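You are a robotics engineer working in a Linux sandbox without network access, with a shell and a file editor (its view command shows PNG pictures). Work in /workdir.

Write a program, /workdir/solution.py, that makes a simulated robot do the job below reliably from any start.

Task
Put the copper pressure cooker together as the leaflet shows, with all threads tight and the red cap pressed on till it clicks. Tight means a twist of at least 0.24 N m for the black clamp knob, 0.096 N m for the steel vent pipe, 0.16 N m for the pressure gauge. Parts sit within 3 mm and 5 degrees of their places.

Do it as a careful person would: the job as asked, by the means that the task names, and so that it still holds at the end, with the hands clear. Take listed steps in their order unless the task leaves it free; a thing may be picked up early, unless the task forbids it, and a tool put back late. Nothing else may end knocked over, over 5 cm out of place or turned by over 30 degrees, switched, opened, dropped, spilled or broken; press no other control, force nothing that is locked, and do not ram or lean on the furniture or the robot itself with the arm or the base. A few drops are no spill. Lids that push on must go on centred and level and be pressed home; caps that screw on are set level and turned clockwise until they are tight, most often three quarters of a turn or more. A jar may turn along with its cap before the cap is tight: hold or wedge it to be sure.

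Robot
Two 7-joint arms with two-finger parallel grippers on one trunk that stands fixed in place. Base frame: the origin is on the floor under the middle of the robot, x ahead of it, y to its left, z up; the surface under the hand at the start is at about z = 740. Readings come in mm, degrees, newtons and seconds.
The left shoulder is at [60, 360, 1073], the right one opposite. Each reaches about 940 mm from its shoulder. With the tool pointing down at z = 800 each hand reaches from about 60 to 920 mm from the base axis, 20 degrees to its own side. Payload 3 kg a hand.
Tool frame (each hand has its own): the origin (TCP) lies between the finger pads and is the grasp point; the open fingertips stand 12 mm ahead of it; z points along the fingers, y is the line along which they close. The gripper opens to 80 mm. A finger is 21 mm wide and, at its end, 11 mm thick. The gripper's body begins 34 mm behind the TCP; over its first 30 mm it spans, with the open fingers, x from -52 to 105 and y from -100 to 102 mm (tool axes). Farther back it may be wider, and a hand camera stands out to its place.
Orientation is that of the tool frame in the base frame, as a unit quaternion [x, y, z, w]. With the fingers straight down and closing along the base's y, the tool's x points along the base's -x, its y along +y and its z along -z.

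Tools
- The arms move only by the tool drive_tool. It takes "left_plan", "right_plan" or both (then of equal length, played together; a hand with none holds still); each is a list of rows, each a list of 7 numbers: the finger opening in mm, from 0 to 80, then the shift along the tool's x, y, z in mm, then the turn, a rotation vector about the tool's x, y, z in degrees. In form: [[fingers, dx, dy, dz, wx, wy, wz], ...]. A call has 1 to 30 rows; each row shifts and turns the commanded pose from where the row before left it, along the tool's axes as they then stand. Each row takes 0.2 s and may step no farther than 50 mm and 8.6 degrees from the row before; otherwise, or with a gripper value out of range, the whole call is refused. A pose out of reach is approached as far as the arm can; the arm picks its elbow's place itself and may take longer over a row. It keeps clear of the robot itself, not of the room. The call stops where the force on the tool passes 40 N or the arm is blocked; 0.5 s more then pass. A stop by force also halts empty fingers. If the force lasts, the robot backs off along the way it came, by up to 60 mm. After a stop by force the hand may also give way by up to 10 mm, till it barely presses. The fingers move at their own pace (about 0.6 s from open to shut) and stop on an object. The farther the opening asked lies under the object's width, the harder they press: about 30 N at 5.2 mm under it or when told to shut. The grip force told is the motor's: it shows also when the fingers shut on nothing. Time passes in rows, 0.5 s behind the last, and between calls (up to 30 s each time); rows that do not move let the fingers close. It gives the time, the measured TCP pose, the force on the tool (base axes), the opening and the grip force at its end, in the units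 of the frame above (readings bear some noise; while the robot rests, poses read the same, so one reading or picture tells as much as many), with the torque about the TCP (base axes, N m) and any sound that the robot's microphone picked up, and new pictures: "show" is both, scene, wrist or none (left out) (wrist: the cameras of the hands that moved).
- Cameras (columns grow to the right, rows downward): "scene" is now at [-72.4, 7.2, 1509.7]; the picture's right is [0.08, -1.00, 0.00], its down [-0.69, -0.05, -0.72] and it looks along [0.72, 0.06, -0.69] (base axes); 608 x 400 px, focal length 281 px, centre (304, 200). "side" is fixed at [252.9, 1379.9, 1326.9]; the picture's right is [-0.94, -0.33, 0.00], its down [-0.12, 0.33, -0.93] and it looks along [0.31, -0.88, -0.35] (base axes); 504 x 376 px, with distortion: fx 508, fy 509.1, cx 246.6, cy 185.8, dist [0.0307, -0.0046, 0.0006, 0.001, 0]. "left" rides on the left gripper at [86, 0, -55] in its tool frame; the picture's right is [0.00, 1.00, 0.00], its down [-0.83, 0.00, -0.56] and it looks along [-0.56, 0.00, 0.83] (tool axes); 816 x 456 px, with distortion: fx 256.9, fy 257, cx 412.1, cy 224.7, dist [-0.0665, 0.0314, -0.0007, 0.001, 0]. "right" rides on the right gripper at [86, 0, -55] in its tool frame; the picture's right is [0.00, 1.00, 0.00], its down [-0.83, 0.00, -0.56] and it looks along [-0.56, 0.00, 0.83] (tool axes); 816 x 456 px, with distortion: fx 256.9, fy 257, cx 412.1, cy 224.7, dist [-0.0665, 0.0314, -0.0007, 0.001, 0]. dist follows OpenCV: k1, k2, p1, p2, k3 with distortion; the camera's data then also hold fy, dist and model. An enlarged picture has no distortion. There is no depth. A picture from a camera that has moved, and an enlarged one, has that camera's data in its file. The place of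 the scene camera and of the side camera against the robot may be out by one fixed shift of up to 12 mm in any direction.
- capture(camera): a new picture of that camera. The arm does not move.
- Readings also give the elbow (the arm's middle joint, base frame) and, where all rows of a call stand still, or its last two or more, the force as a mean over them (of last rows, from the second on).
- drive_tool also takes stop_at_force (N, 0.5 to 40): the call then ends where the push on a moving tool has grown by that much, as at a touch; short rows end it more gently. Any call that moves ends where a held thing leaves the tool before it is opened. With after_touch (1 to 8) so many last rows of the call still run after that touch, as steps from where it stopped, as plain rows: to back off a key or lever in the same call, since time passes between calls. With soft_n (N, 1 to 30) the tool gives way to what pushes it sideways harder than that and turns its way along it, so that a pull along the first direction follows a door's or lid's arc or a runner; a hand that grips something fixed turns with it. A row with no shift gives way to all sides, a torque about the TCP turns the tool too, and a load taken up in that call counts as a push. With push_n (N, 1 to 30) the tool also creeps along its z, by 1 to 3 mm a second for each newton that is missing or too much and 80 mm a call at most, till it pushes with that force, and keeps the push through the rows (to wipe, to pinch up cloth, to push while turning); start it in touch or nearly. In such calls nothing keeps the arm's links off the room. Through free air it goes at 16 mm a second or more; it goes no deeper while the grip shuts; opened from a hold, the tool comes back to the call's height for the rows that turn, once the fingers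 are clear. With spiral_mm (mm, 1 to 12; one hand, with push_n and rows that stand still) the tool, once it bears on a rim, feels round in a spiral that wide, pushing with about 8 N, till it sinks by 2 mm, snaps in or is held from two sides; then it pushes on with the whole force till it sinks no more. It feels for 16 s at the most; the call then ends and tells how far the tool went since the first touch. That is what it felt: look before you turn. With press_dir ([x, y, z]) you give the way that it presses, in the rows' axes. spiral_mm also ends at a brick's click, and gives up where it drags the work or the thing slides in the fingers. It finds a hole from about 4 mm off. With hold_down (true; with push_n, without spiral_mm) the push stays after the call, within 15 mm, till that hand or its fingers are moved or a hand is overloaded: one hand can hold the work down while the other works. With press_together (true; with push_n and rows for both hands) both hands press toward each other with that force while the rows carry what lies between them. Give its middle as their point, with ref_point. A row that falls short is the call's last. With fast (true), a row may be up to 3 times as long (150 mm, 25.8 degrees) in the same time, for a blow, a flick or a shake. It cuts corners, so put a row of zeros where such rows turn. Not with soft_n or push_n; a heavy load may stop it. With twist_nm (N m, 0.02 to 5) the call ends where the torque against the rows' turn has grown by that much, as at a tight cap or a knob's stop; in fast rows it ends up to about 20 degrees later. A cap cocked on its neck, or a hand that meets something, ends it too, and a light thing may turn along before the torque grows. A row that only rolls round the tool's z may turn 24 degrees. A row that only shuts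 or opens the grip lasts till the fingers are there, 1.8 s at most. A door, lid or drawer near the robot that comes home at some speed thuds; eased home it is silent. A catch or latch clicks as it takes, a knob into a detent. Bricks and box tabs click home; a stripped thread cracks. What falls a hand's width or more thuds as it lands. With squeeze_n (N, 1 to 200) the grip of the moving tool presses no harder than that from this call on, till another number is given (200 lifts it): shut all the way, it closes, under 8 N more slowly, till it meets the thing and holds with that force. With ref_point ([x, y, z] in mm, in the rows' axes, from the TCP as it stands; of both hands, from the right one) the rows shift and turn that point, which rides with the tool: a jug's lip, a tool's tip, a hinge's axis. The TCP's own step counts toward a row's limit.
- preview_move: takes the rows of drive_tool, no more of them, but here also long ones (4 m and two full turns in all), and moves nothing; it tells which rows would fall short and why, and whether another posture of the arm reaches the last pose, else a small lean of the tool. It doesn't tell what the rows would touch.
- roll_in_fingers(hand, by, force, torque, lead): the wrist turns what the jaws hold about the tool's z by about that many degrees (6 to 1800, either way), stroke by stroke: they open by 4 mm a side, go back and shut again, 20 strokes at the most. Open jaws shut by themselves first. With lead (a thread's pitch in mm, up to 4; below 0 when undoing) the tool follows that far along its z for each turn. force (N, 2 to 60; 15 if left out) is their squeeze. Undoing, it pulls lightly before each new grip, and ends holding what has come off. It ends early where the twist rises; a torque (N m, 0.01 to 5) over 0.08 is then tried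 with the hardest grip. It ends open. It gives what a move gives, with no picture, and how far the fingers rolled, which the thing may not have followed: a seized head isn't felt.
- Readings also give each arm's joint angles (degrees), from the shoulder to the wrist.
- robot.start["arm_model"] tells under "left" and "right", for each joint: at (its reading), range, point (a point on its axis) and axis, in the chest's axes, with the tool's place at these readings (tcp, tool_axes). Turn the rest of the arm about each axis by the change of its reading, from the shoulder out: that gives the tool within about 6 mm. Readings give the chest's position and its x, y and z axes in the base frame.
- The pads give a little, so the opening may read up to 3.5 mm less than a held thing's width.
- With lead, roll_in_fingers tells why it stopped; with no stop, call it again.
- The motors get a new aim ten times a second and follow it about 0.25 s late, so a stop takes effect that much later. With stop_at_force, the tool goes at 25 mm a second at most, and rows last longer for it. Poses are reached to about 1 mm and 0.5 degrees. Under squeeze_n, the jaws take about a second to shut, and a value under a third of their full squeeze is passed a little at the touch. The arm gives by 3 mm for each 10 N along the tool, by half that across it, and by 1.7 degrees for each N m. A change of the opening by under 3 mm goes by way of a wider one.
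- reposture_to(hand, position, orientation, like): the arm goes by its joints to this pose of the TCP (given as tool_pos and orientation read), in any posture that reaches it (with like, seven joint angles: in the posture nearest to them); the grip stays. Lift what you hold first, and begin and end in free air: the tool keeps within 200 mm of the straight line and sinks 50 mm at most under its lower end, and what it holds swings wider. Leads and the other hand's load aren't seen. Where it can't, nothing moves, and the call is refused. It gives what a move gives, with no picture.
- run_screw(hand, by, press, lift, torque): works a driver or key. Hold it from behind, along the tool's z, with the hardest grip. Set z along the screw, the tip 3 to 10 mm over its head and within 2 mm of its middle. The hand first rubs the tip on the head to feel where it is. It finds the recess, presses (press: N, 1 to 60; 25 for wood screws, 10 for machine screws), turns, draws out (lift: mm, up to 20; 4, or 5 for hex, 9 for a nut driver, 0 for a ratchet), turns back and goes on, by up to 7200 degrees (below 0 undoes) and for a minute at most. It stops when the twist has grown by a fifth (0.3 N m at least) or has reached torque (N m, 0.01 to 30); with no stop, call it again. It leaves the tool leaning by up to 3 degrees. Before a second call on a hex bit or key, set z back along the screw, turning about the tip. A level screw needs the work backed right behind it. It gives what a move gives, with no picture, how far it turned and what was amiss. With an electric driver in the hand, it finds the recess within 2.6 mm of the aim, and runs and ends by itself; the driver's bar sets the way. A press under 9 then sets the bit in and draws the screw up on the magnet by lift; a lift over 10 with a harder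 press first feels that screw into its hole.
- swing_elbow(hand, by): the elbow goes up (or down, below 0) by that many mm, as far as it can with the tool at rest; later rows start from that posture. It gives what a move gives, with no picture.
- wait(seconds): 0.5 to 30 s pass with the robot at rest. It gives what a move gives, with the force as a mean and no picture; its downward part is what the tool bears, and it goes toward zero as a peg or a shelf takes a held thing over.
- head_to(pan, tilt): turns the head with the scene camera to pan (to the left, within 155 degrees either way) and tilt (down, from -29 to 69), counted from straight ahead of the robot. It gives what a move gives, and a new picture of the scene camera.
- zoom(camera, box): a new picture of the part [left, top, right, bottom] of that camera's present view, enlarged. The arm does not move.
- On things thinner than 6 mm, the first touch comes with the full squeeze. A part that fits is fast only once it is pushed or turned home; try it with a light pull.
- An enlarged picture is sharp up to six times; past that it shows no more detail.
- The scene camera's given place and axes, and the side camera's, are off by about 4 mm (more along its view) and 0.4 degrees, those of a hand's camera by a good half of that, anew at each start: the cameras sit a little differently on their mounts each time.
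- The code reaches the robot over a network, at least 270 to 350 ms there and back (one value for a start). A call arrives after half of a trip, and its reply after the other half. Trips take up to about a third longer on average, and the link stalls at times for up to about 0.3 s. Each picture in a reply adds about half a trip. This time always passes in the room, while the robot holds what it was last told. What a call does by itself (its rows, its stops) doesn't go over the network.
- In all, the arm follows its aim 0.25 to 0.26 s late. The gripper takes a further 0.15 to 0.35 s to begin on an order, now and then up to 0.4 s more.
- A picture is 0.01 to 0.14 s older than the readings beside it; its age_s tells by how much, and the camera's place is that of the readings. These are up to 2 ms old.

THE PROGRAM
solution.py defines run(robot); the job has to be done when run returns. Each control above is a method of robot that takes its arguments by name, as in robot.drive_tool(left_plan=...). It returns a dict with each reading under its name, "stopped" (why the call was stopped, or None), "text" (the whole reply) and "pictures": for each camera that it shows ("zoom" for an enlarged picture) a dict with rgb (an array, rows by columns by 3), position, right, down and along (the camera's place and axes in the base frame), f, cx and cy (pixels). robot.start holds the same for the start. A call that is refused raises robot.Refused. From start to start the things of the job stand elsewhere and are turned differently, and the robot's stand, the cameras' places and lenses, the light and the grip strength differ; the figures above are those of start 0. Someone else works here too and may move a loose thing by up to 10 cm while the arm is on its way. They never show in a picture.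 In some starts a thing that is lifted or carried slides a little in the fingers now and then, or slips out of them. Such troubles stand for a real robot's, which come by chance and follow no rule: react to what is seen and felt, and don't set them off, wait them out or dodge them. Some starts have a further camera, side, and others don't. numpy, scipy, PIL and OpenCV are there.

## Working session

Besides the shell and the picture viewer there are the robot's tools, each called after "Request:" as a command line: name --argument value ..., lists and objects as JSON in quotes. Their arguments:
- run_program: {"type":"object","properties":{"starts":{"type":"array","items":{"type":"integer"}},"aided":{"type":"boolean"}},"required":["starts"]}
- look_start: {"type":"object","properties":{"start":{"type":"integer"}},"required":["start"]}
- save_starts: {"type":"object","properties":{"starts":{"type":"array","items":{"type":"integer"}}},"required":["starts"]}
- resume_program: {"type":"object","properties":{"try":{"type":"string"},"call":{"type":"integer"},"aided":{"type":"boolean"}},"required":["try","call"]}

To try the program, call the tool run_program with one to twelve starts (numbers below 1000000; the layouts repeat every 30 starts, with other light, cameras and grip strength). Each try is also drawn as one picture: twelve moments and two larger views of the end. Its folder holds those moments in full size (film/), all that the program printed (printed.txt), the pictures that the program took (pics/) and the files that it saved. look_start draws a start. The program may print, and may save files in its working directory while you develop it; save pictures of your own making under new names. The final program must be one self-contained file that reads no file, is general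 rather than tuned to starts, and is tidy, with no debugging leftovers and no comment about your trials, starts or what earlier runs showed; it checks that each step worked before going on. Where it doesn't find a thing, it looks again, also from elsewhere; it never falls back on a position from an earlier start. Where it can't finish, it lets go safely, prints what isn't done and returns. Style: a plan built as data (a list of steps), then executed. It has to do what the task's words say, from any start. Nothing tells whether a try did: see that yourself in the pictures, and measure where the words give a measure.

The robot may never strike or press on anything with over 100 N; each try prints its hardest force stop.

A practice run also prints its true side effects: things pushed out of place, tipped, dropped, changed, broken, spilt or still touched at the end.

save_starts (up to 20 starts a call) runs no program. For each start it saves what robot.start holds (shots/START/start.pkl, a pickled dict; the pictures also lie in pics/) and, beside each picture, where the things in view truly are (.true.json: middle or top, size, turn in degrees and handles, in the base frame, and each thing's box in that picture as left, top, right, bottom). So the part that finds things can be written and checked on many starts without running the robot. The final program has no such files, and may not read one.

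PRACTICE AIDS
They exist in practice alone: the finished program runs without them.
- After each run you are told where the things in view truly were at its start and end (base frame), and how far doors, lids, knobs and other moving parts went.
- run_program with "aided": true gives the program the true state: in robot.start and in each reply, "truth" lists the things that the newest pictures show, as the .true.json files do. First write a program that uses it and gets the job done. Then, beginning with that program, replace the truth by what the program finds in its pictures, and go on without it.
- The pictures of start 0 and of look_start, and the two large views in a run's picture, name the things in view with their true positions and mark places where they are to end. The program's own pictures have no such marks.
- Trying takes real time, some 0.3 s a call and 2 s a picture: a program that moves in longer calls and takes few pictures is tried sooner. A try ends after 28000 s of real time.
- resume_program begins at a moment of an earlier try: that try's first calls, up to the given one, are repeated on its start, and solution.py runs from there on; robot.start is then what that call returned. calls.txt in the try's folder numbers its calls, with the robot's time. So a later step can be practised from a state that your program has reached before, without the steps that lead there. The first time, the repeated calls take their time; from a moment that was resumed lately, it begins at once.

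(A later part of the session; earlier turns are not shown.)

```bash
cd /workdir; cat src/c_vision.py src/d_arm.py
```

```text
# ---------------------------------------------------------------------------------------------
# Pictures, and fitting shapes to their edges
# ---------------------------------------------------------------------------------------------

def grain_of(tones, blur):
    across, down = (cv2.Sobel(tones, cv2.CV_32F, *order) * (blur / 8) for order in ((1, 0), (0, 1)))
    xx, yy, xy = (across * across).sum(-1), (down * down).sum(-1), (across * down).sum(-1)
    grain = np.stack([xx - yy, 2 * xy], axis=-1) / (xx + yy + 0.03 ** 2)[..., None]
    return cv2.GaussianBlur(grain, (0, 0), 0.6 * blur)


class View:
    """A picture with the poses of its camera and hand, and the things that stood before the lens."""

    def __init__(self, picture, camera, tool=None, blinds=()):
        self.rgb, self.camera, self.tool, self.blinds = picture["rgb"], camera, tool, list(blinds)
        self.eye = place_of(camera)
        self.focal = np.array([picture["f"], picture.get("fy", picture["f"])])
        self.centre = np.array([picture["cx"], picture["cy"]]) - 0.5
        self.distortion = picture.get("dist", np.zeros(5))
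        self.blurs = {}

    def project(self, points):
        local = (points - self.eye) @ self.camera[:3, :3]
        x, y = np.moveaxis((local[..., :2] / local[..., 2:].clip(1e-3)).clip(-3, 3), -1, 0)
        k1, k2, p1, p2, k3 = self.distortion
        square = x * x + y * y
        gain = 1 + square * (k1 + square * (k2 + square * k3))
        bent = np.stack([x * gain + 2 * p1 * x * y + p2 * (square + 2 * x * x),
                         y * gain + 2 * p2 * x * y + p1 * (square + 2 * y * y)], axis=-1)
        return bent * self.focal + self.centre

    def pixel_size(self, points):
        return ((points - self.eye) @ axis_of(self.camera)).clip(1e-3) / self.focal[0]

    def frames(self, points, margin=3):
        pixels = self.project(points)
        return ((pixels > margin) & (pixels < np.array(self.rgb.shape[1::-1]) - 1 - margin)).all(axis=-1)

    def sees(self, points, others=()):
        seen = self.frames(points)
        for shape, pose in (*self.blinds, *others):
            if seen.any():
                back = inverse(pose)
                seen[seen] = ~shape.hides(carry(back, points[seen]), carry(back, self.eye))
        return seen

    def tones(self, blur):
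        """The picture as log brightness and two log colour ratios, which shade changes little."""
        blur = 2 ** (np.round(2 * np.log2(max(blur, 0.7))) / 2)
        if blur not in self.blurs:
            red, green, blue = np.moveaxis(np.log(self.rgb.astype(np.float32) + 20), -1, 0)
            tones = np.stack([(red + green + blue) / 3, 2 * (red - green), 2 * (green - blue)], axis=-1)
            self.blurs[blur] = cv2.GaussianBlur(tones, (0, 0), blur)
        return self.blurs[blur]

    def grain(self, blur):
        """Per pixel, how clearly an edge runs there and in which way, as a vector of twice its angle."""
        return grain_of(self.tones(max(0.6 * blur, 0.7)), blur)

    def sample(self, image, points):
        pixels = self.project(points).astype(np.float32)
        flat = pixels.reshape(-1, 2)
        flat = np.resize(flat, (-(-len(flat) // 1024), 1024, 2))
        values = cv2.remap(image, flat, None, cv2.INTER_LINEAR, borderMode=cv2.BORDER_REPLICATE)
        return values.reshape(-1, *image.shape[2:])[:pixels.size // 2].reshape(*pixels.shape[:-1], *image.shape[2:])

    def edges_near(self, points, directions, reach):
        """For each point of an outline: the way across it, how far along that an edge lies, and its weight."""
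        across = unit(np.cross(points - self.eye, directions))
        pixel = self.pixel_size(points)
        step = np.maximum(reach / 8, 0.45 * pixel)
        steps = np.arange(-9, 10)
        probes = (points[:, None, None] + (step[:, None] * steps)[..., None, None] * across[:, None, None]
                  + (step[:, None] * [-2, 0, 2])[:, None, :, None] * directions[:, None, None])
        profile = self.sample(self.tones(0.8 * np.median(step / pixel)), probes).mean(axis=2)
        slope = np.linalg.norm(profile[:, 2:] - profile[:, :-2], axis=-1)
        before, peak, after = slope[:, :-2], slope[:, 1:-1], slope[:, 2:]
        weight = peak ** 2 / (peak ** 2 + 0.06 ** 2)
        merit = ((peak > before) & (peak >= after)) * np.sqrt(peak) * weight * np.exp(-(steps[2:-2] / 7.0) ** 2)
        best = (np.arange(len(points)), merit.argmax(axis=1))
        fraction = 0.5 * (after - before)[best] / np.maximum((2 * peak - before - after)[best], 1e-6)
        return across, (steps[2:-2][best[1]] + fraction.clip(-0.5, 0.5)) * step, weight[best] * (merit[best] > 0)

    def match(self, points, directions, offsets, blur):
        """How well an outline lies on edges after each of these shifts; blur is in mm."""
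        run = unit(self.project(points + 0.1 * directions) - self.project(points))
        wanted = np.c_[run[:, 1] ** 2 - run[:, 0] ** 2, -2 * run[:, 0] * run[:, 1]]
        grain = self.grain(max(blur / np.median(self.pixel_size(points)), 1.0))
        moved = points + offsets[:, None]
        return ((self.sample(grain, moved) * wanted).sum(-1) * self.frames(moved)).mean(axis=1)

    def outline(self, shape, pose, others=(), spacing=None):
        """The points of a shape's edges that this picture shows, with their directions."""
        pixel = np.linalg.norm(carry(pose, shape.middle) - self.eye) / self.focal[0]
        spacing = spacing or np.clip(shape.size / 45, 2 * pixel, 12 * pixel)
        points, directions, normals = shape.outline(carry(inverse(pose), self.eye), spacing,
                                                    lambda edge: self.frames(carry(pose, edge)))
        seen = self.sees(carry(pose, points + 0.3 * normals), others)
        return carry(pose, points[seen]), directions[seen] @ pose[:3, :3].T


def align(outline, views, pose, centre, leeway, reaches):
    """Moves a pose till its outline lies on the views' edges.

    The leeway tells by how much the first guess may be off, along and about the base axes; each reach
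    is one round that looks so far for edges. Gives the pose and the share of the outline that has an edge.
    """
    stiffness = 1 / np.array(leeway, float) ** 2
    total, support = np.zeros(6), 0.0
    for reach in reaches:
        rows, offsets, weights, blurs = [], [], [], []
        for view in views:
            points, directions = outline(view, pose)
            if len(points) > 5:
                across, offset, weight = view.edges_near(points, directions, reach)
                rows.append(np.c_[across, np.radians(np.cross(points - centre, across))])
                offsets.append(offset)
                weights.append(weight)
                blurs.append(np.hypot(0.12, 0.5 * view.pixel_size(points)))
        if not rows:
            return pose, 0.0
        rows, offsets, weights, blurs = map(np.concatenate, (rows, offsets, weights, blurs))
        change = np.zeros(6)
        for width in (0.7, 0.5, 0.35, 0.25, 0.25):
            scale = np.maximum(blurs, width * reach)
            trust = weights / (1 + ((offsets - rows @ change) / scale) ** 2) ** 2 / (4 * scale ** 2)
            change = np.linalg.solve(rows.T @ (trust[:, None] * rows) + np.diag(stiffness),
                                     rows.T @ (trust * offsets) - stiffness * total)
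        support = float(np.mean(weights * (np.abs(offsets - rows @ change) < 2.2 * blurs)))
        pose = shift(change[:3]) @ turn(change[3:], centre) @ pose
        centre, total = centre + change[:3], total + change
    return pose, support


def reaches_from(first):
    return [*np.geomspace(first, 0.6, int(np.ceil(np.log(max(first, 0.7) / 0.6) / np.log(1.45))) + 1), 0.6]


def fit(shape, pose, views, leeway, reach=3.0, others=()):
    """The pose of a shape that suits the views best, and the share of its outline that they confirm."""
    return align(lambda view, now: view.outline(shape, now, others), views, pose,
                 carry(pose, shape.middle), leeway, reaches_from(reach))


def lattice(*steps):
    return np.stack(np.meshgrid(*steps, indexing="ij"), axis=-1).reshape(-1, len(steps)).astype(float)


def spread(half, step):
    return np.arange(-round(half / step), round(half / step) + 1) * step


# ---------------------------------------------------------------------------------------------
# Arms
# ---------------------------------------------------------------------------------------------

OPEN, SHUT = 80.0, 0.0
ROWS_PER_CALL = 30


class Kinematics:
    """The joint model of one arm, for many poses at a time."""

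    def __init__(self, model, chest):
        self.rest = np.array(model["at"], float)
        self.axes = unit(model["axis"]) @ chest[:3, :3].T
        self.points = carry(chest, model["point"])
        self.tool = chest @ frame(np.array(model["tool_axes"]).T, model["tcp"])
        self.limits = np.array(model["range"], float)
        self.shoulder = self.points[0]
        self.sense = np.sign(self.axes[0][2])
        self.rest_yaw = heading(-self.tool[:3, 0])
        self.rest_heading = heading(place_of(self.tool) - self.shoulder)

    def forward(self, joints):
        """Tool poses, and the axes and places of the joints."""
        pose = np.tile(np.eye(4), (len(joints), 1, 1))
        axes, points = [], []
        for axis, point, change in zip(self.axes, self.points, (joints - self.rest).T):
            axes.append(pose[:, :3, :3] @ axis)
            points.append(carry(pose, point))
            link = np.tile(np.eye(4), (len(joints), 1, 1))
            link[:, :3, :3] = Rotation.from_rotvec(np.outer(change, axis), degrees=True).as_matrix()
            link[:, :3, 3] = point - link[:, :3, :3] @ point
            pose = pose @ link
        return pose @ self.tool, np.stack(axes, 1), np.stack(points, 1)

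    def solve(self, poses):
        """Elbow-up joint angles for these poses, and by how many degrees each stays within range."""
        poses = np.reshape(poses, (-1, 4, 4))
        out = heading(place_of(poses) - 200 * axis_of(poses) - self.shoulder)
        joints = np.tile([0.0, 35, 0, 95, 0, 50, 0], (len(poses), 1))
        joints[:, 0] = self.sense * out
        middle = self.limits[6].mean()
        joints[:, 6] = middle + wrap(self.sense * (out - self.twist(poses)) - middle)
        for _ in range(25):
            now, axes, points = self.forward(joints)
            miss = np.concatenate([(place_of(poses) - place_of(now)) / 200,
                                   np.radians(turn_of(poses @ inverse(now))),
                                   -0.02 * np.radians(joints[:, 2:3])], axis=1)
            jacobian = np.zeros((len(poses), 7, 7))
            jacobian[:, :3] = np.cross(axes, place_of(now)[:, None] - points).transpose(0, 2, 1) / 200
            jacobian[:, 3:6] = axes.transpose(0, 2, 1)
            jacobian[:, 6, 2] = 0.02
            normal = jacobian.transpose(0, 2, 1) @ jacobian + 2e-3 * np.eye(7)
            step = np.degrees(np.linalg.solve(normal, jacobian.transpose(0, 2, 1) @ miss[..., None])[..., 0])
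            joints += step * np.minimum(1, 20 / np.abs(step).max(axis=1, keepdims=True).clip(1e-9))
            joints[:, 3] = np.maximum(joints[:, 3], 30)
        joints[:, 6] = middle + wrap(joints[:, 6] - middle)
        slack = np.minimum(joints - self.limits[:, 0], self.limits[:, 1] - joints)
        slack[:, 3] = np.minimum(slack[:, 3], joints[:, 3] - 33)
        slack[:, 2], slack[:, 4] = 55 - np.abs(joints[:, 2]), 90 - np.abs(joints[:, 4])
        reached = np.abs(miss[:, :6]).max(axis=1) < 0.005
        return joints, np.where(reached, slack.min(axis=1), -90.0)

    @staticmethod
    def twist(poses):
        """The yaw of a hand once its lean is taken out."""
        quaternion = Rotation.from_matrix((poses @ FINGERS_DOWN)[..., :3, :3]).as_quat()
        return wrap(2 * np.degrees(np.arctan2(quaternion[..., 2], quaternion[..., 3])))


class Link:
    """The robot's controls, with its newest readings kept at hand."""

    def __init__(self, robot):
        self.robot, self.readings = robot, dict(robot.start)

    def call(self, control, **arguments):
        try:
            reply = getattr(self.robot, control)(**arguments)
        except self.robot.Refused as refusal:
            raise Trouble(f"{control} was refused: {refusal}") from None
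        self.readings.update({key: value for key, value in reply.items() if key != "pictures"})
        return reply


class Arm:
    """One arm with its gripper."""

    def __init__(self, link, name):
        self.link, self.name = link, name
        start = link.readings
        chest = frame(np.array(start["chest axes"]).T, start["chest position"])
        self.kinematics = Kinematics(start["arm_model"][name], chest)
        self.side = np.sign(self.kinematics.shoulder[1])
        self.opening = OPEN
        self.aim = self.pose

    def reading(self, what):
        return np.array(self.link.readings[f"{self.name}_{what}"], float)

    @property
    def pose(self):
        return frame(Rotation.from_quat(self.reading("orientation")).as_matrix(), self.reading("tool_pos"))

    @property
    def width(self):
        return float(self.reading("grip_width"))

    @property
    def force(self):
        return self.reading("ft_force")

    def slack(self, poses):
        return self.kinematics.solve(poses)[1]

    def within_reach(self, poses):
        """The poses, with those that are too far out drawn in toward the shoulder."""
        poses = np.array(poses)
        inward = unit((self.kinematics.shoulder - place_of(poses)) * [1, 1, 0])
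        short = flat_distance(place_of(poses), self.kinematics.shoulder) > 600
        for _ in range(30):
            if short.any():
                short[short] = self.slack(poses[short]) < 1
                poses[short, :3, 3] += 6 * inward[short]
        return list(poses)

    def command(self, control, **arguments):
        """A control that moves the arm by itself."""
        reply = self.link.call(control, hand=self.name, **arguments)
        self.aim = self.pose
        return reply

    def follow(self, poses, **options):
        """Drives through the poses, one row each, and gives the last reply."""
        for first in range(0, len(poses), ROWS_PER_CALL):
            rows = []
            for pose in poses[first:first + ROWS_PER_CALL]:
                step = inverse(self.aim) @ pose
                rows.append([float(v) for v in (self.opening, *place_of(step), *turn_of(step))])
                self.aim = pose
            reply = self.link.call("drive_tool", **{f"{self.name}_plan": rows}, **options)
            way, spin = place_of(self.pose) - place_of(self.aim), turn_of(self.pose @ inverse(self.aim))
            if reply["stopped"] or "push_n" in options or np.linalg.norm(way) > 5 or np.linalg.norm(spin) > 2:
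                self.aim = self.pose
            elif np.linalg.norm(self.force) < 6:
                self.aim = shift(way / 3) @ turn(spin / 3, place_of(self.aim)) @ self.aim
            if "out of reach" in reply["text"]:
                self.aim = self.pose
                raise Trouble(f"the {self.name} hand fell short of its aim")
            if reply["stopped"]:
                break
        return reply

    def line(self, target, step=35.0, start=None):
        """Poses along the straight way to the target."""
        start = self.aim if start is None else start
        way, spin = place_of(target) - place_of(start), turn_of(target @ inverse(start))
        count = int(np.ceil(max(np.linalg.norm(way) / step, np.linalg.norm(spin) / 8, 1)))
        return [shift(way * t) @ turn(spin * t, place_of(start)) @ start for t in np.arange(1, count + 1) / count]

    def arc(self, start, target, step=40.0):
        """Poses along a straight way on which the hand turns round the side that its last joint allows."""
        kinematics = self.kinematics
        ends = np.array([start, target])
        joints, _ = kinematics.solve(ends)
        twists = kinematics.twist(ends)
        expected = kinematics.sense * (np.diff(joints[:, 0]) - np.diff(joints[:, 6]))[0]
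        spin = expected + wrap(twists[1] - twists[0] - expected)
        leans = [turn_of(swing(-Z, axis_of(end))) for end in ends]
        way = place_of(target) - place_of(start)
        angle = np.hypot(spin, np.linalg.norm(leans[1] - leans[0])) + 0.2 * np.linalg.norm(leans[1] - leans[0])
        count = int(np.ceil(max(np.linalg.norm(way) / step, angle / 7.5, 1)))
        return [shift(place_of(start) + way * t) @ turn(leans[0] * (1 - t) + leans[1] * t)
                @ turn(Z * (twists[0] + spin * t)) @ FINGERS_DOWN for t in np.arange(1, count + 1) / count]

    def move(self, target, step=35.0, **options):
        return self.follow(self.line(target, step) + [target], **options)

    def hold_still(self, rows=2, **options):
        return self.follow([self.aim] * rows, **options)

    def settle(self, target, within=0.6):
        """Nudges the aim till the hand reads as being at the target."""
        for _ in range(5):
            way, spin = place_of(target) - place_of(self.pose), turn_of(target @ inverse(self.pose))
            way, spin = way * (np.abs(way) > within), spin * (np.abs(spin) > 0.5)
            if not way.any() and not spin.any():
                break
            aim = shift(way) @ turn(spin, place_of(self.aim)) @ self.aim
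            if self.follow(self.line(aim, 4) + [aim], stop_at_force=8)["stopped"]:
                break

    def set_fingers(self, opening, **options):
        self.opening = float(np.clip(opening, SHUT, OPEN))
        return self.hold_still(4, **options)
```

```bash
cd /workdir; cat src/e_camera.py src/f_parts.py src/g_cell.py
```

```text
# ---------------------------------------------------------------------------------------------
# The hand and its camera
# ---------------------------------------------------------------------------------------------

TOLD_MOUNT = frame(Rotation.from_euler("xyz", [-34.2, 0, 90], degrees=True).as_matrix(), [85.6, 0, -54.4])
PAD_EDGES = np.array([[(9.31, 9.09, -4.5), (9.31, 9.09, 8.5)], [(8.0, 7.77, -5.92), (-8.0, 7.77, -5.92)],
                      [(-8.78, 0.7, -5.15), (-8.84, 6.0, -5.27)], [(5.8, 1.0, 12.17), (5.89, 7.3, 12.28)],
                      [(9.36, 13.89, -4.5), (9.29, 13.78, 8.5)]])
PAD_MIDDLE = 3.7
PALM = block((-21, 21), (-102, 102), (-100, -33))
HAND_POINTS = np.concatenate([
    block((-36, 46), (-104, 104), (-100, -32.5)).surface(8), block((-53, -29), (-17, 17), (-85, -43)).surface(8), cylinder(50, -240, -100).surface(16),
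    carry(turn(X * 90), Prism([(20, -100), (90, -84), (108, -69), (89, -46), (72, -60), (20, -88)], -17, 17).surface(8))])
NARROWEST_ZOOM = 136


def finger_blocks(width):
    steps = [((0.0, 13.6), (-5.0, 12.5)), ((7.5, 19.0), (-13.0, -5.0)), ((11.0, 25.0), (-33.0, -13.0))]
    return [block((-9.3, 9.3), side * (width / 2 + np.array(ys)), zs) for side in (1, -1) for ys, zs in steps]


def finger_points(width):
    return Shape(*finger_blocks(width)).surface(4.5)


def pad_outline(pose):
    """Points and directions of the sharp edges of the open fingers."""
    ends = np.concatenate([(PAD_EDGES + Y * OPEN / 2) * [1, side, 1] for side in (1, -1)])
    along = np.linspace(0, 1, 12)[:, None, None]
    points = ends[:, 0] * (1 - along) + ends[:, 1] * along
    directions = np.broadcast_to(unit(ends[:, 1] - ends[:, 0]), points.shape)
    return carry(pose, points.reshape(-1, 3)), directions.reshape(-1, 3) @ pose[:3, :3].T


class Camera:
    """The camera on one hand."""

    def __init__(self, arm):
        self.arm, self.mount, self.biases = arm, TOLD_MOUNT, []
        self.lens = arm.link.readings["pictures"][arm.name]
        self.picture_size = np.array(self.lens["rgb"].shape[1::-1])

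    def picture(self, box=None):
        if box is None:
            return self.arm.link.call("capture", camera=self.arm.name)["pictures"][self.arm.name]
        return self.arm.link.call("zoom", camera=self.arm.name, box=box)["pictures"]["zoom"]

    def view_from(self, tool):
        """What the camera would frame with the hand at that pose."""
        return View(self.lens, tool @ self.mount, tool=tool)

    def box_round(self, points, tool):
        pixels = self.view_from(tool).project(points).clip(0, self.picture_size)
        shape = self.picture_size / self.picture_size[0]
        size = shape * np.clip((np.ptp(pixels, axis=0) / shape).max() + 6, NARROWEST_ZOOM, self.picture_size[0])
        corner = ((pixels.min(axis=0) + pixels.max(axis=0) - size) / 2).clip(0, self.picture_size - size)
        return [int(v) for v in (*corner, *(corner + size))]

    def look(self, points=None):
        """A new view, enlarged round the points if there are any."""
        arm = self.arm
        picture = self.picture(None if points is None else self.box_round(points, arm.pose))
        axes = Rotation.from_matrix(np.array([picture["right"], picture["down"], picture["along"]]).T)
        told = frame(axes.as_matrix(), picture["position"]) @ inverse(TOLD_MOUNT)
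        bias = np.r_[place_of(arm.pose) - place_of(told), turn_of(arm.pose @ inverse(told))]
        if not self.biases or np.abs(bias - self.biases[-1]).max() > 0.02:
            self.biases.append(bias)
        bias = np.median(self.biases, axis=0)
        tool = shift(bias[:3]) @ turn(bias[3:], place_of(told)) @ told
        hand = Shape(*finger_blocks(arm.width), PALM)
        return View(picture, tool @ self.mount, tool, [(hand, tool)])

    def calibrate(self):
        """Finds how the camera sits on its mount from the edges of the open fingers."""
        here = np.eye(4)
        points, directions = pad_outline(here)
        margin = lattice(*[(-7, 7)] * 3)
        both = View(self.picture(self.box_round((points[:, None] + margin).reshape(-1, 3), here)), self.mount)
        offsets = lattice(spread(8, 0.8), spread(8, 0.8), spread(15, 1.5)) @ self.mount[:3, :3].T
        seeming = shift(offsets[both.match(points, directions, offsets, 1.0).argmax()])
        points = carry(seeming, points)
        views = [View(self.picture(self.box_round(points[side * points[:, 1] > 0], here)), self.mount) for side in (1, -1)]

        def outline(view, pose):
            edge, way = pad_outline(pose)
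            return edge[view.frames(edge)], way[view.frames(edge)]

        seeming, support = align(outline, views, seeming, place_of(self.mount), (5, 5, 5, 0.1, 0.1, 0.3), reaches_from(1.5))
        if support < 0.5:
            raise Trouble(f"the {self.arm.name} camera does not make out its fingers")
        self.mount = inverse(seeming) @ self.mount


# ---------------------------------------------------------------------------------------------
# The parts. Each has its origin in the middle of its foot; the pot's handles and the lid's ears lie along x.
# ---------------------------------------------------------------------------------------------

STUDS = [(-110.0, 0.0), (110.0, 0.0)]
PIPE_POST, CAP_POST, GAUGE_POST = (-43.45, -30.45), (43.45, -30.45), (0.0, 53.0)
TURN_STEP = 15


def hexagon(radius, at):
    return toward(np.arange(30.0, 390, 60))[:, :2] * radius + at


def post(radius, bottom, top, at):
    return Lathe([(0, bottom), (radius, bottom), (radius, top - 1), (radius - 1, top), (0, top)], at=at)


def lobes():
    angles = np.arange(0.0, 360, 10)
    return toward(angles)[:, :2] * (16.6 - 1.28 * np.cos(np.radians(6 * angles)))[:, None]


POT = Shape(
    Lathe([(0, 0), (76, 0), (77.7, 1), (77.7, 86), (90.5, 86), (90.5, 93.75), (87.4, 93.75), (87.4, 89.7),
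           (76.25, 89.7), (76.25, 6.1), (74, 4), (0, 4)], creases=(5, 6, 7, 8, 9)),
    *[block((0.71 * x, 1.14 * x), (-23.3, 23.3), (73.4, 83.9), creases=False) for x, _ in STUDS],
    *[post(3.97, 83, 120, at) for at in STUDS])
TRIVET = Shape(block((-66.9, 66.9), (-1.5, 1.5), (0, 15.6)), block((-1.5, 1.5), (-66.9, 66.9), (0, 15.5)))
INSERT = Shape(Lathe([(0, 0), (70.9, 0), (71.7, 36), (70.1, 36), (69.3, 4.8), (3.95, 3), (3.95, 49), (9.85, 49),
                      (9.85, 61.3), (0, 61.3)], creases=(3, 4, 8)))
RING = Shape(Lathe([(76.4, 0), (85.5, 0), (85.5, 9.8), (76.4, 9.8)], creases=(2, 3)))
LID = Shape(
    Lathe([(0, 0), (74, 0), (74, 6.9), (89.1, 6.9), (89.1, 10.7), (76.9, 10.7), (71.4, 17), (50, 18), (0, 18)], (4, 5)),
    Lathe([(0, 17), (13.8, 17), (13.8, 20.8), (6.75, 20.8), (6.75, 34.2), (12.7, 34.2), (15.7, 36.6), (15.7, 45.3),
           (13.3, 48.8), (0, 48.8)]),
    *[Lathe([(4.9, 7), (14.65, 7), (14.65, 10.6), (4.9, 10.6)], (2, 3), at) for at in STUDS],
    Prism(hexagon(7.8, PIPE_POST), 16, 19.35), post(2.55, 17, 27.9, PIPE_POST),
    Prism(hexagon(8.9, GAUGE_POST), 16, 19.45), post(4.7, 17, 28.7, GAUGE_POST),
    cylinder(10.9, 16, 19.5, CAP_POST, creases=(2,)), post(5.95, 17, 27.3, CAP_POST),
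    unseen=[block((0.78 * x, 0.93 * x), (-12, 12), (6.6, 11.1)) for x, _ in STUDS])
KNOB = Shape(Prism(lobes(), 9.5, 17, creases=False),
             Lathe([(4.2, 0), (9.6, 0), (9.6, 10.5), (9.8, 11.5), (9.8, 18.55), (4.2, 18.55)], creases=(0, 1, 4, 5)))
PIPE = Shape(Lathe([(0, 0), (9.9, 0), (9.9, 11.2), (3.55, 11.2), (3.55, 30), (2.45, 31.85), (0, 31.85)], (1, 2, 3)))
CAP = Shape(Lathe([(0, 0), (10.3, 0), (10.3, 13.25), (6.1, 15.2), (0, 16)], creases=(1, 2)))
GAUGE = Shape(Lathe([(0, 0), (9.3, 0), (9.3, 9.9), (5.7, 12.45), (5.7, 33.55), (18.95, 33.55), (18.95, 45.05),
                     (16.85, 45.9), (0, 45.9)], creases=(1, 2, 3, 5, 6, 7)))
WEIGHT = Shape(Lathe([(0, 0), (13.3, 0), (13.3, 20.35), (5.75, 22.7), (5.75, 25.1), (0, 25.6)], (1, 2, 3, 4)))
BOARD = Shape(block((-155, 155), (-26, 26), (0, 7.6)), *[cylinder(2.25, 7, 13.3, (x, 0)) for x in range(-125, 150, 50)])


@dataclass(eq=False)
class Grip:
    """A pose of the hand in a part's frame, the width between the pads, and how little it is liked."""
    pose: np.ndarray
    width: float
    cost: float


def grips(places, width, yaws=(0,), leans=(0, 8, 16, 25, 35, 45), cost=0.0):
    """Grips with the middle of the pads at one of the places, the first of which is the best."""
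    return [Grip(hand_pose(place, yaw, lean) @ shift(0, 0, -PAD_MIDDLE), width, cost + rank + min(abs(lean), 90) / 8)
            for rank, place in enumerate(places) for yaw in yaws for lean in {*leans, *-np.array(leans)}]


@dataclass(eq=False)
class Part:
    name: str
    shape: Shape
    period: float = 360.0
    grips: list = field(default_factory=list)
    pose: np.ndarray = None
    base: "Part" = None

    def __post_init__(self):
        self.points = self.shape.surface(max(2.5, self.shape.size / 40))
        self.turns = np.array([turn(Z * angle) for angle in np.arange(0, 360, self.period)])

    @property
    def middle(self):
        return carry(self.pose, self.shape.middle)


def kit():
    """The things on the table, by name."""
    any_lean = (0, 8, 16, 25, 35, 45, 55, 70, 80, 90, 100, 110, 125, 135, 145, 155, 165, 180)

    def round_grips(heights, width):
        return grips(np.outer(heights, Z), width, leans=any_lean)

    parts = [
        Part("pot", POT, 180), Part("board", BOARD, 180),
        Part("trivet", TRIVET, 90, grips([(0, 0, 19.5)], 24, yaws=(45,), leans=(0,))
             + grips([(15, 0, 19.5), (-15, 0, 19.5)], 3.5, cost=2)),
        Part("insert", INSERT, TURN_STEP, grips([(0, 0, 55)], 19.7) + grips([(0, 71, 33)], 1.6, yaws=(0, 180), cost=8)),
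        Part("ring", RING, TURN_STEP, grips([(0, 81, 12.5)], 9, yaws=(0, 180))),
        Part("lid", LID, 360, grips([(0, 0, 41)], 31.4, yaws=range(0, 360, TURN_STEP), leans=(0, 8, 16, 25))),
        Part("left knob", KNOB, 60, round_grips((16, 13), 31.5)),
        Part("right knob", KNOB, 60, round_grips((16, 13), 31.5)),
        Part("vent pipe", PIPE, TURN_STEP, round_grips((11, 14, 6), 19.8)),
        Part("cap", CAP, TURN_STEP, round_grips((11.5, 14.5, 7), 20.6)),
        Part("gauge", GAUGE, TURN_STEP, round_grips((39.5,), 37.9)),
        Part("weight", WEIGHT, TURN_STEP, round_grips((14, 18, 10), 26.6))]
    return {part.name: part for part in parts}


# ---------------------------------------------------------------------------------------------
# The work place: what stands where, and ways for the hands that keep clear of it
# ---------------------------------------------------------------------------------------------

GRIP_GAP = 4.5
LEAST_SLACK, LEAST_ROOM, TRAVEL_ROOM = 3.0, 1.0, 20.0


def raised(pose, height):
    return shift(0, 0, height) @ pose


class Cell:
    """The two hands and the things on the table."""

    def __init__(self, robot):
        self.link = Link(robot)
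        self.arms = [Arm(self.link, name) for name in ("left", "right")]
        self.cameras = {arm: Camera(arm) for arm in self.arms}
        self.parts = kit()
        self.table = 740.0
        self.loads, self.busy = {}, None

    def standing_parts(self, but=()):
        held = [part for part, _ in self.loads.values()]
        return [part for part in self.parts.values() if part.pose is not None and part not in (*but, *held)]

    def scenery(self, but=()):
        """Shapes and poses of all that may hide something."""
        return [(part.shape, part.pose) for part in self.standing_parts(but)]

    def room(self, poses, points, but=(), within=8.0):
        """For each pose, how near the points that it carries come to the table or to a part."""
        cloud = carry(np.reshape(poses, (-1, 4, 4)), points)
        least = np.minimum(cloud[..., 2].min(axis=1) - self.table, within)
        for part in self.standing_parts(but):
            corners = carry(part.pose, lattice(*part.shape.box.T))
            near = cloud[..., 2] < corners[:, 2].max() + within
            near[near] = ((cloud[near] > corners.min(axis=0) - within) & (cloud[near] < corners.max(axis=0) + within)).all(-1)
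            if near.any():
                np.minimum.at(least, np.nonzero(near)[0], part.shape.distance(carry(inverse(part.pose), cloud[near]), within))
        return least

    def bulk(self, arm):
        """Points of a hand and of what it holds, in the tool's frame."""
        points = [HAND_POINTS, finger_points(max(arm.width, arm.opening))]
        if arm in self.loads:
            part, hold = self.loads[arm]
            points.append(carry(hold, part.points))
        return np.concatenate(points)

    def travel(self, arm, target):
        """Goes to the target, no lower on the way than is needed to clear all things."""
        straight, bulk = np.array([arm.aim, *arm.arc(arm.aim, target)]), self.bulk(arm)
        for level in straight[:, 2, 3].min() + np.arange(0, 400, 12):
            way = straight.copy()
            way[:, 2, 3] = np.maximum(way[:, 2, 3], level)
            if self.room(way, bulk, within=TRAVEL_ROOM).min() >= TRAVEL_ROOM:
                break
        rows = []
        for pose in [*arm.within_reach(way), target]:
            rows += arm.line(pose, 45 if 0 < len(rows) and pose is not target else 25, rows[-1] if rows else None)
        if arm.follow(rows + [target])["stopped"]:
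            raise Trouble(f"the {arm.name} hand was stopped on its way")

    def park(self, arm):
        home = hand_pose((430, arm.side * 520, self.table + 280))
        if np.linalg.norm(place_of(inverse(home) @ arm.aim)) > 10:
            self.travel(arm, home)

    def use(self, arm):
        self.busy = arm
        for other in self.arms:
            if other is not arm:
                self.park(other)

    def pose_costs(self, arm, poses, opening, but=()):
        """How awkward each of these hand poses is to come down to; infinite where it can't be done."""
        joints, slack = arm.kinematics.solve(np.concatenate([poses, raised(poses, 70)]))
        slack = slack.reshape(2, -1).min(axis=0)
        costs = np.where(slack >= LEAST_SLACK, (14 - slack).clip(0) / 4, np.inf)
        costs += np.abs(joints[:len(poses), 6] - arm.kinematics.limits[6].mean()) / 200
        points = np.concatenate([HAND_POINTS, finger_points(opening)])
        for height in (0, 15, 35, 60):
            fine = np.isfinite(costs)
            if fine.any():
                room = self.room(raised(poses[fine], height), points, but)
                costs[fine] += np.where(room >= LEAST_ROOM, (4 - room).clip(0) / 3, np.inf)
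        return costs

    def viewpoints(self, part, count, arms):
        """An arm, and poses of its hand from which the camera sees a part from different sides."""
        yaws, leans, heights = lattice(np.arange(-180, 180, 30), (0, 15, 35), (95, 150)).T
        target, points = part.middle, carry(part.pose, part.points[::max(len(part.points) // 40, 1)])
        poses = np.array([hand_pose(target + Z * (height + part.shape.size / 10) - toward(yaw) * (20 + 1.5 * lean), yaw, lean)
                          for yaw, lean, height in zip(yaws, leans, heights)])
        best = (np.inf, None, [])
        for arm in arms:
            costs = self.pose_costs(arm, poses, OPEN) + leans / 15 + heights / 50
            costs[self.room(poses, self.bulk(arm), within=TRAVEL_ROOM) < TRAVEL_ROOM] = np.inf
            for i in np.flatnonzero(np.isfinite(costs)):
                costs[i] += 10 * np.mean(~self.cameras[arm].view_from(poses[i]).sees(points, self.scenery([part])))
            total, chosen = 2.0 * (arm is not self.busy), []
            for _ in range(count):
                i = costs.argmin()
                total, chosen = total + costs[i], chosen + [poses[i]]
                costs = costs + (75 - np.abs(wrap(yaws - yaws[i]))).clip(0) / 10
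            best = min(best, (total, arm, chosen), key=lambda option: option[0])
        if best[1] is None:
            raise Trouble(f"no hand can get a look at the {part.name}")
        return best[1:]
```

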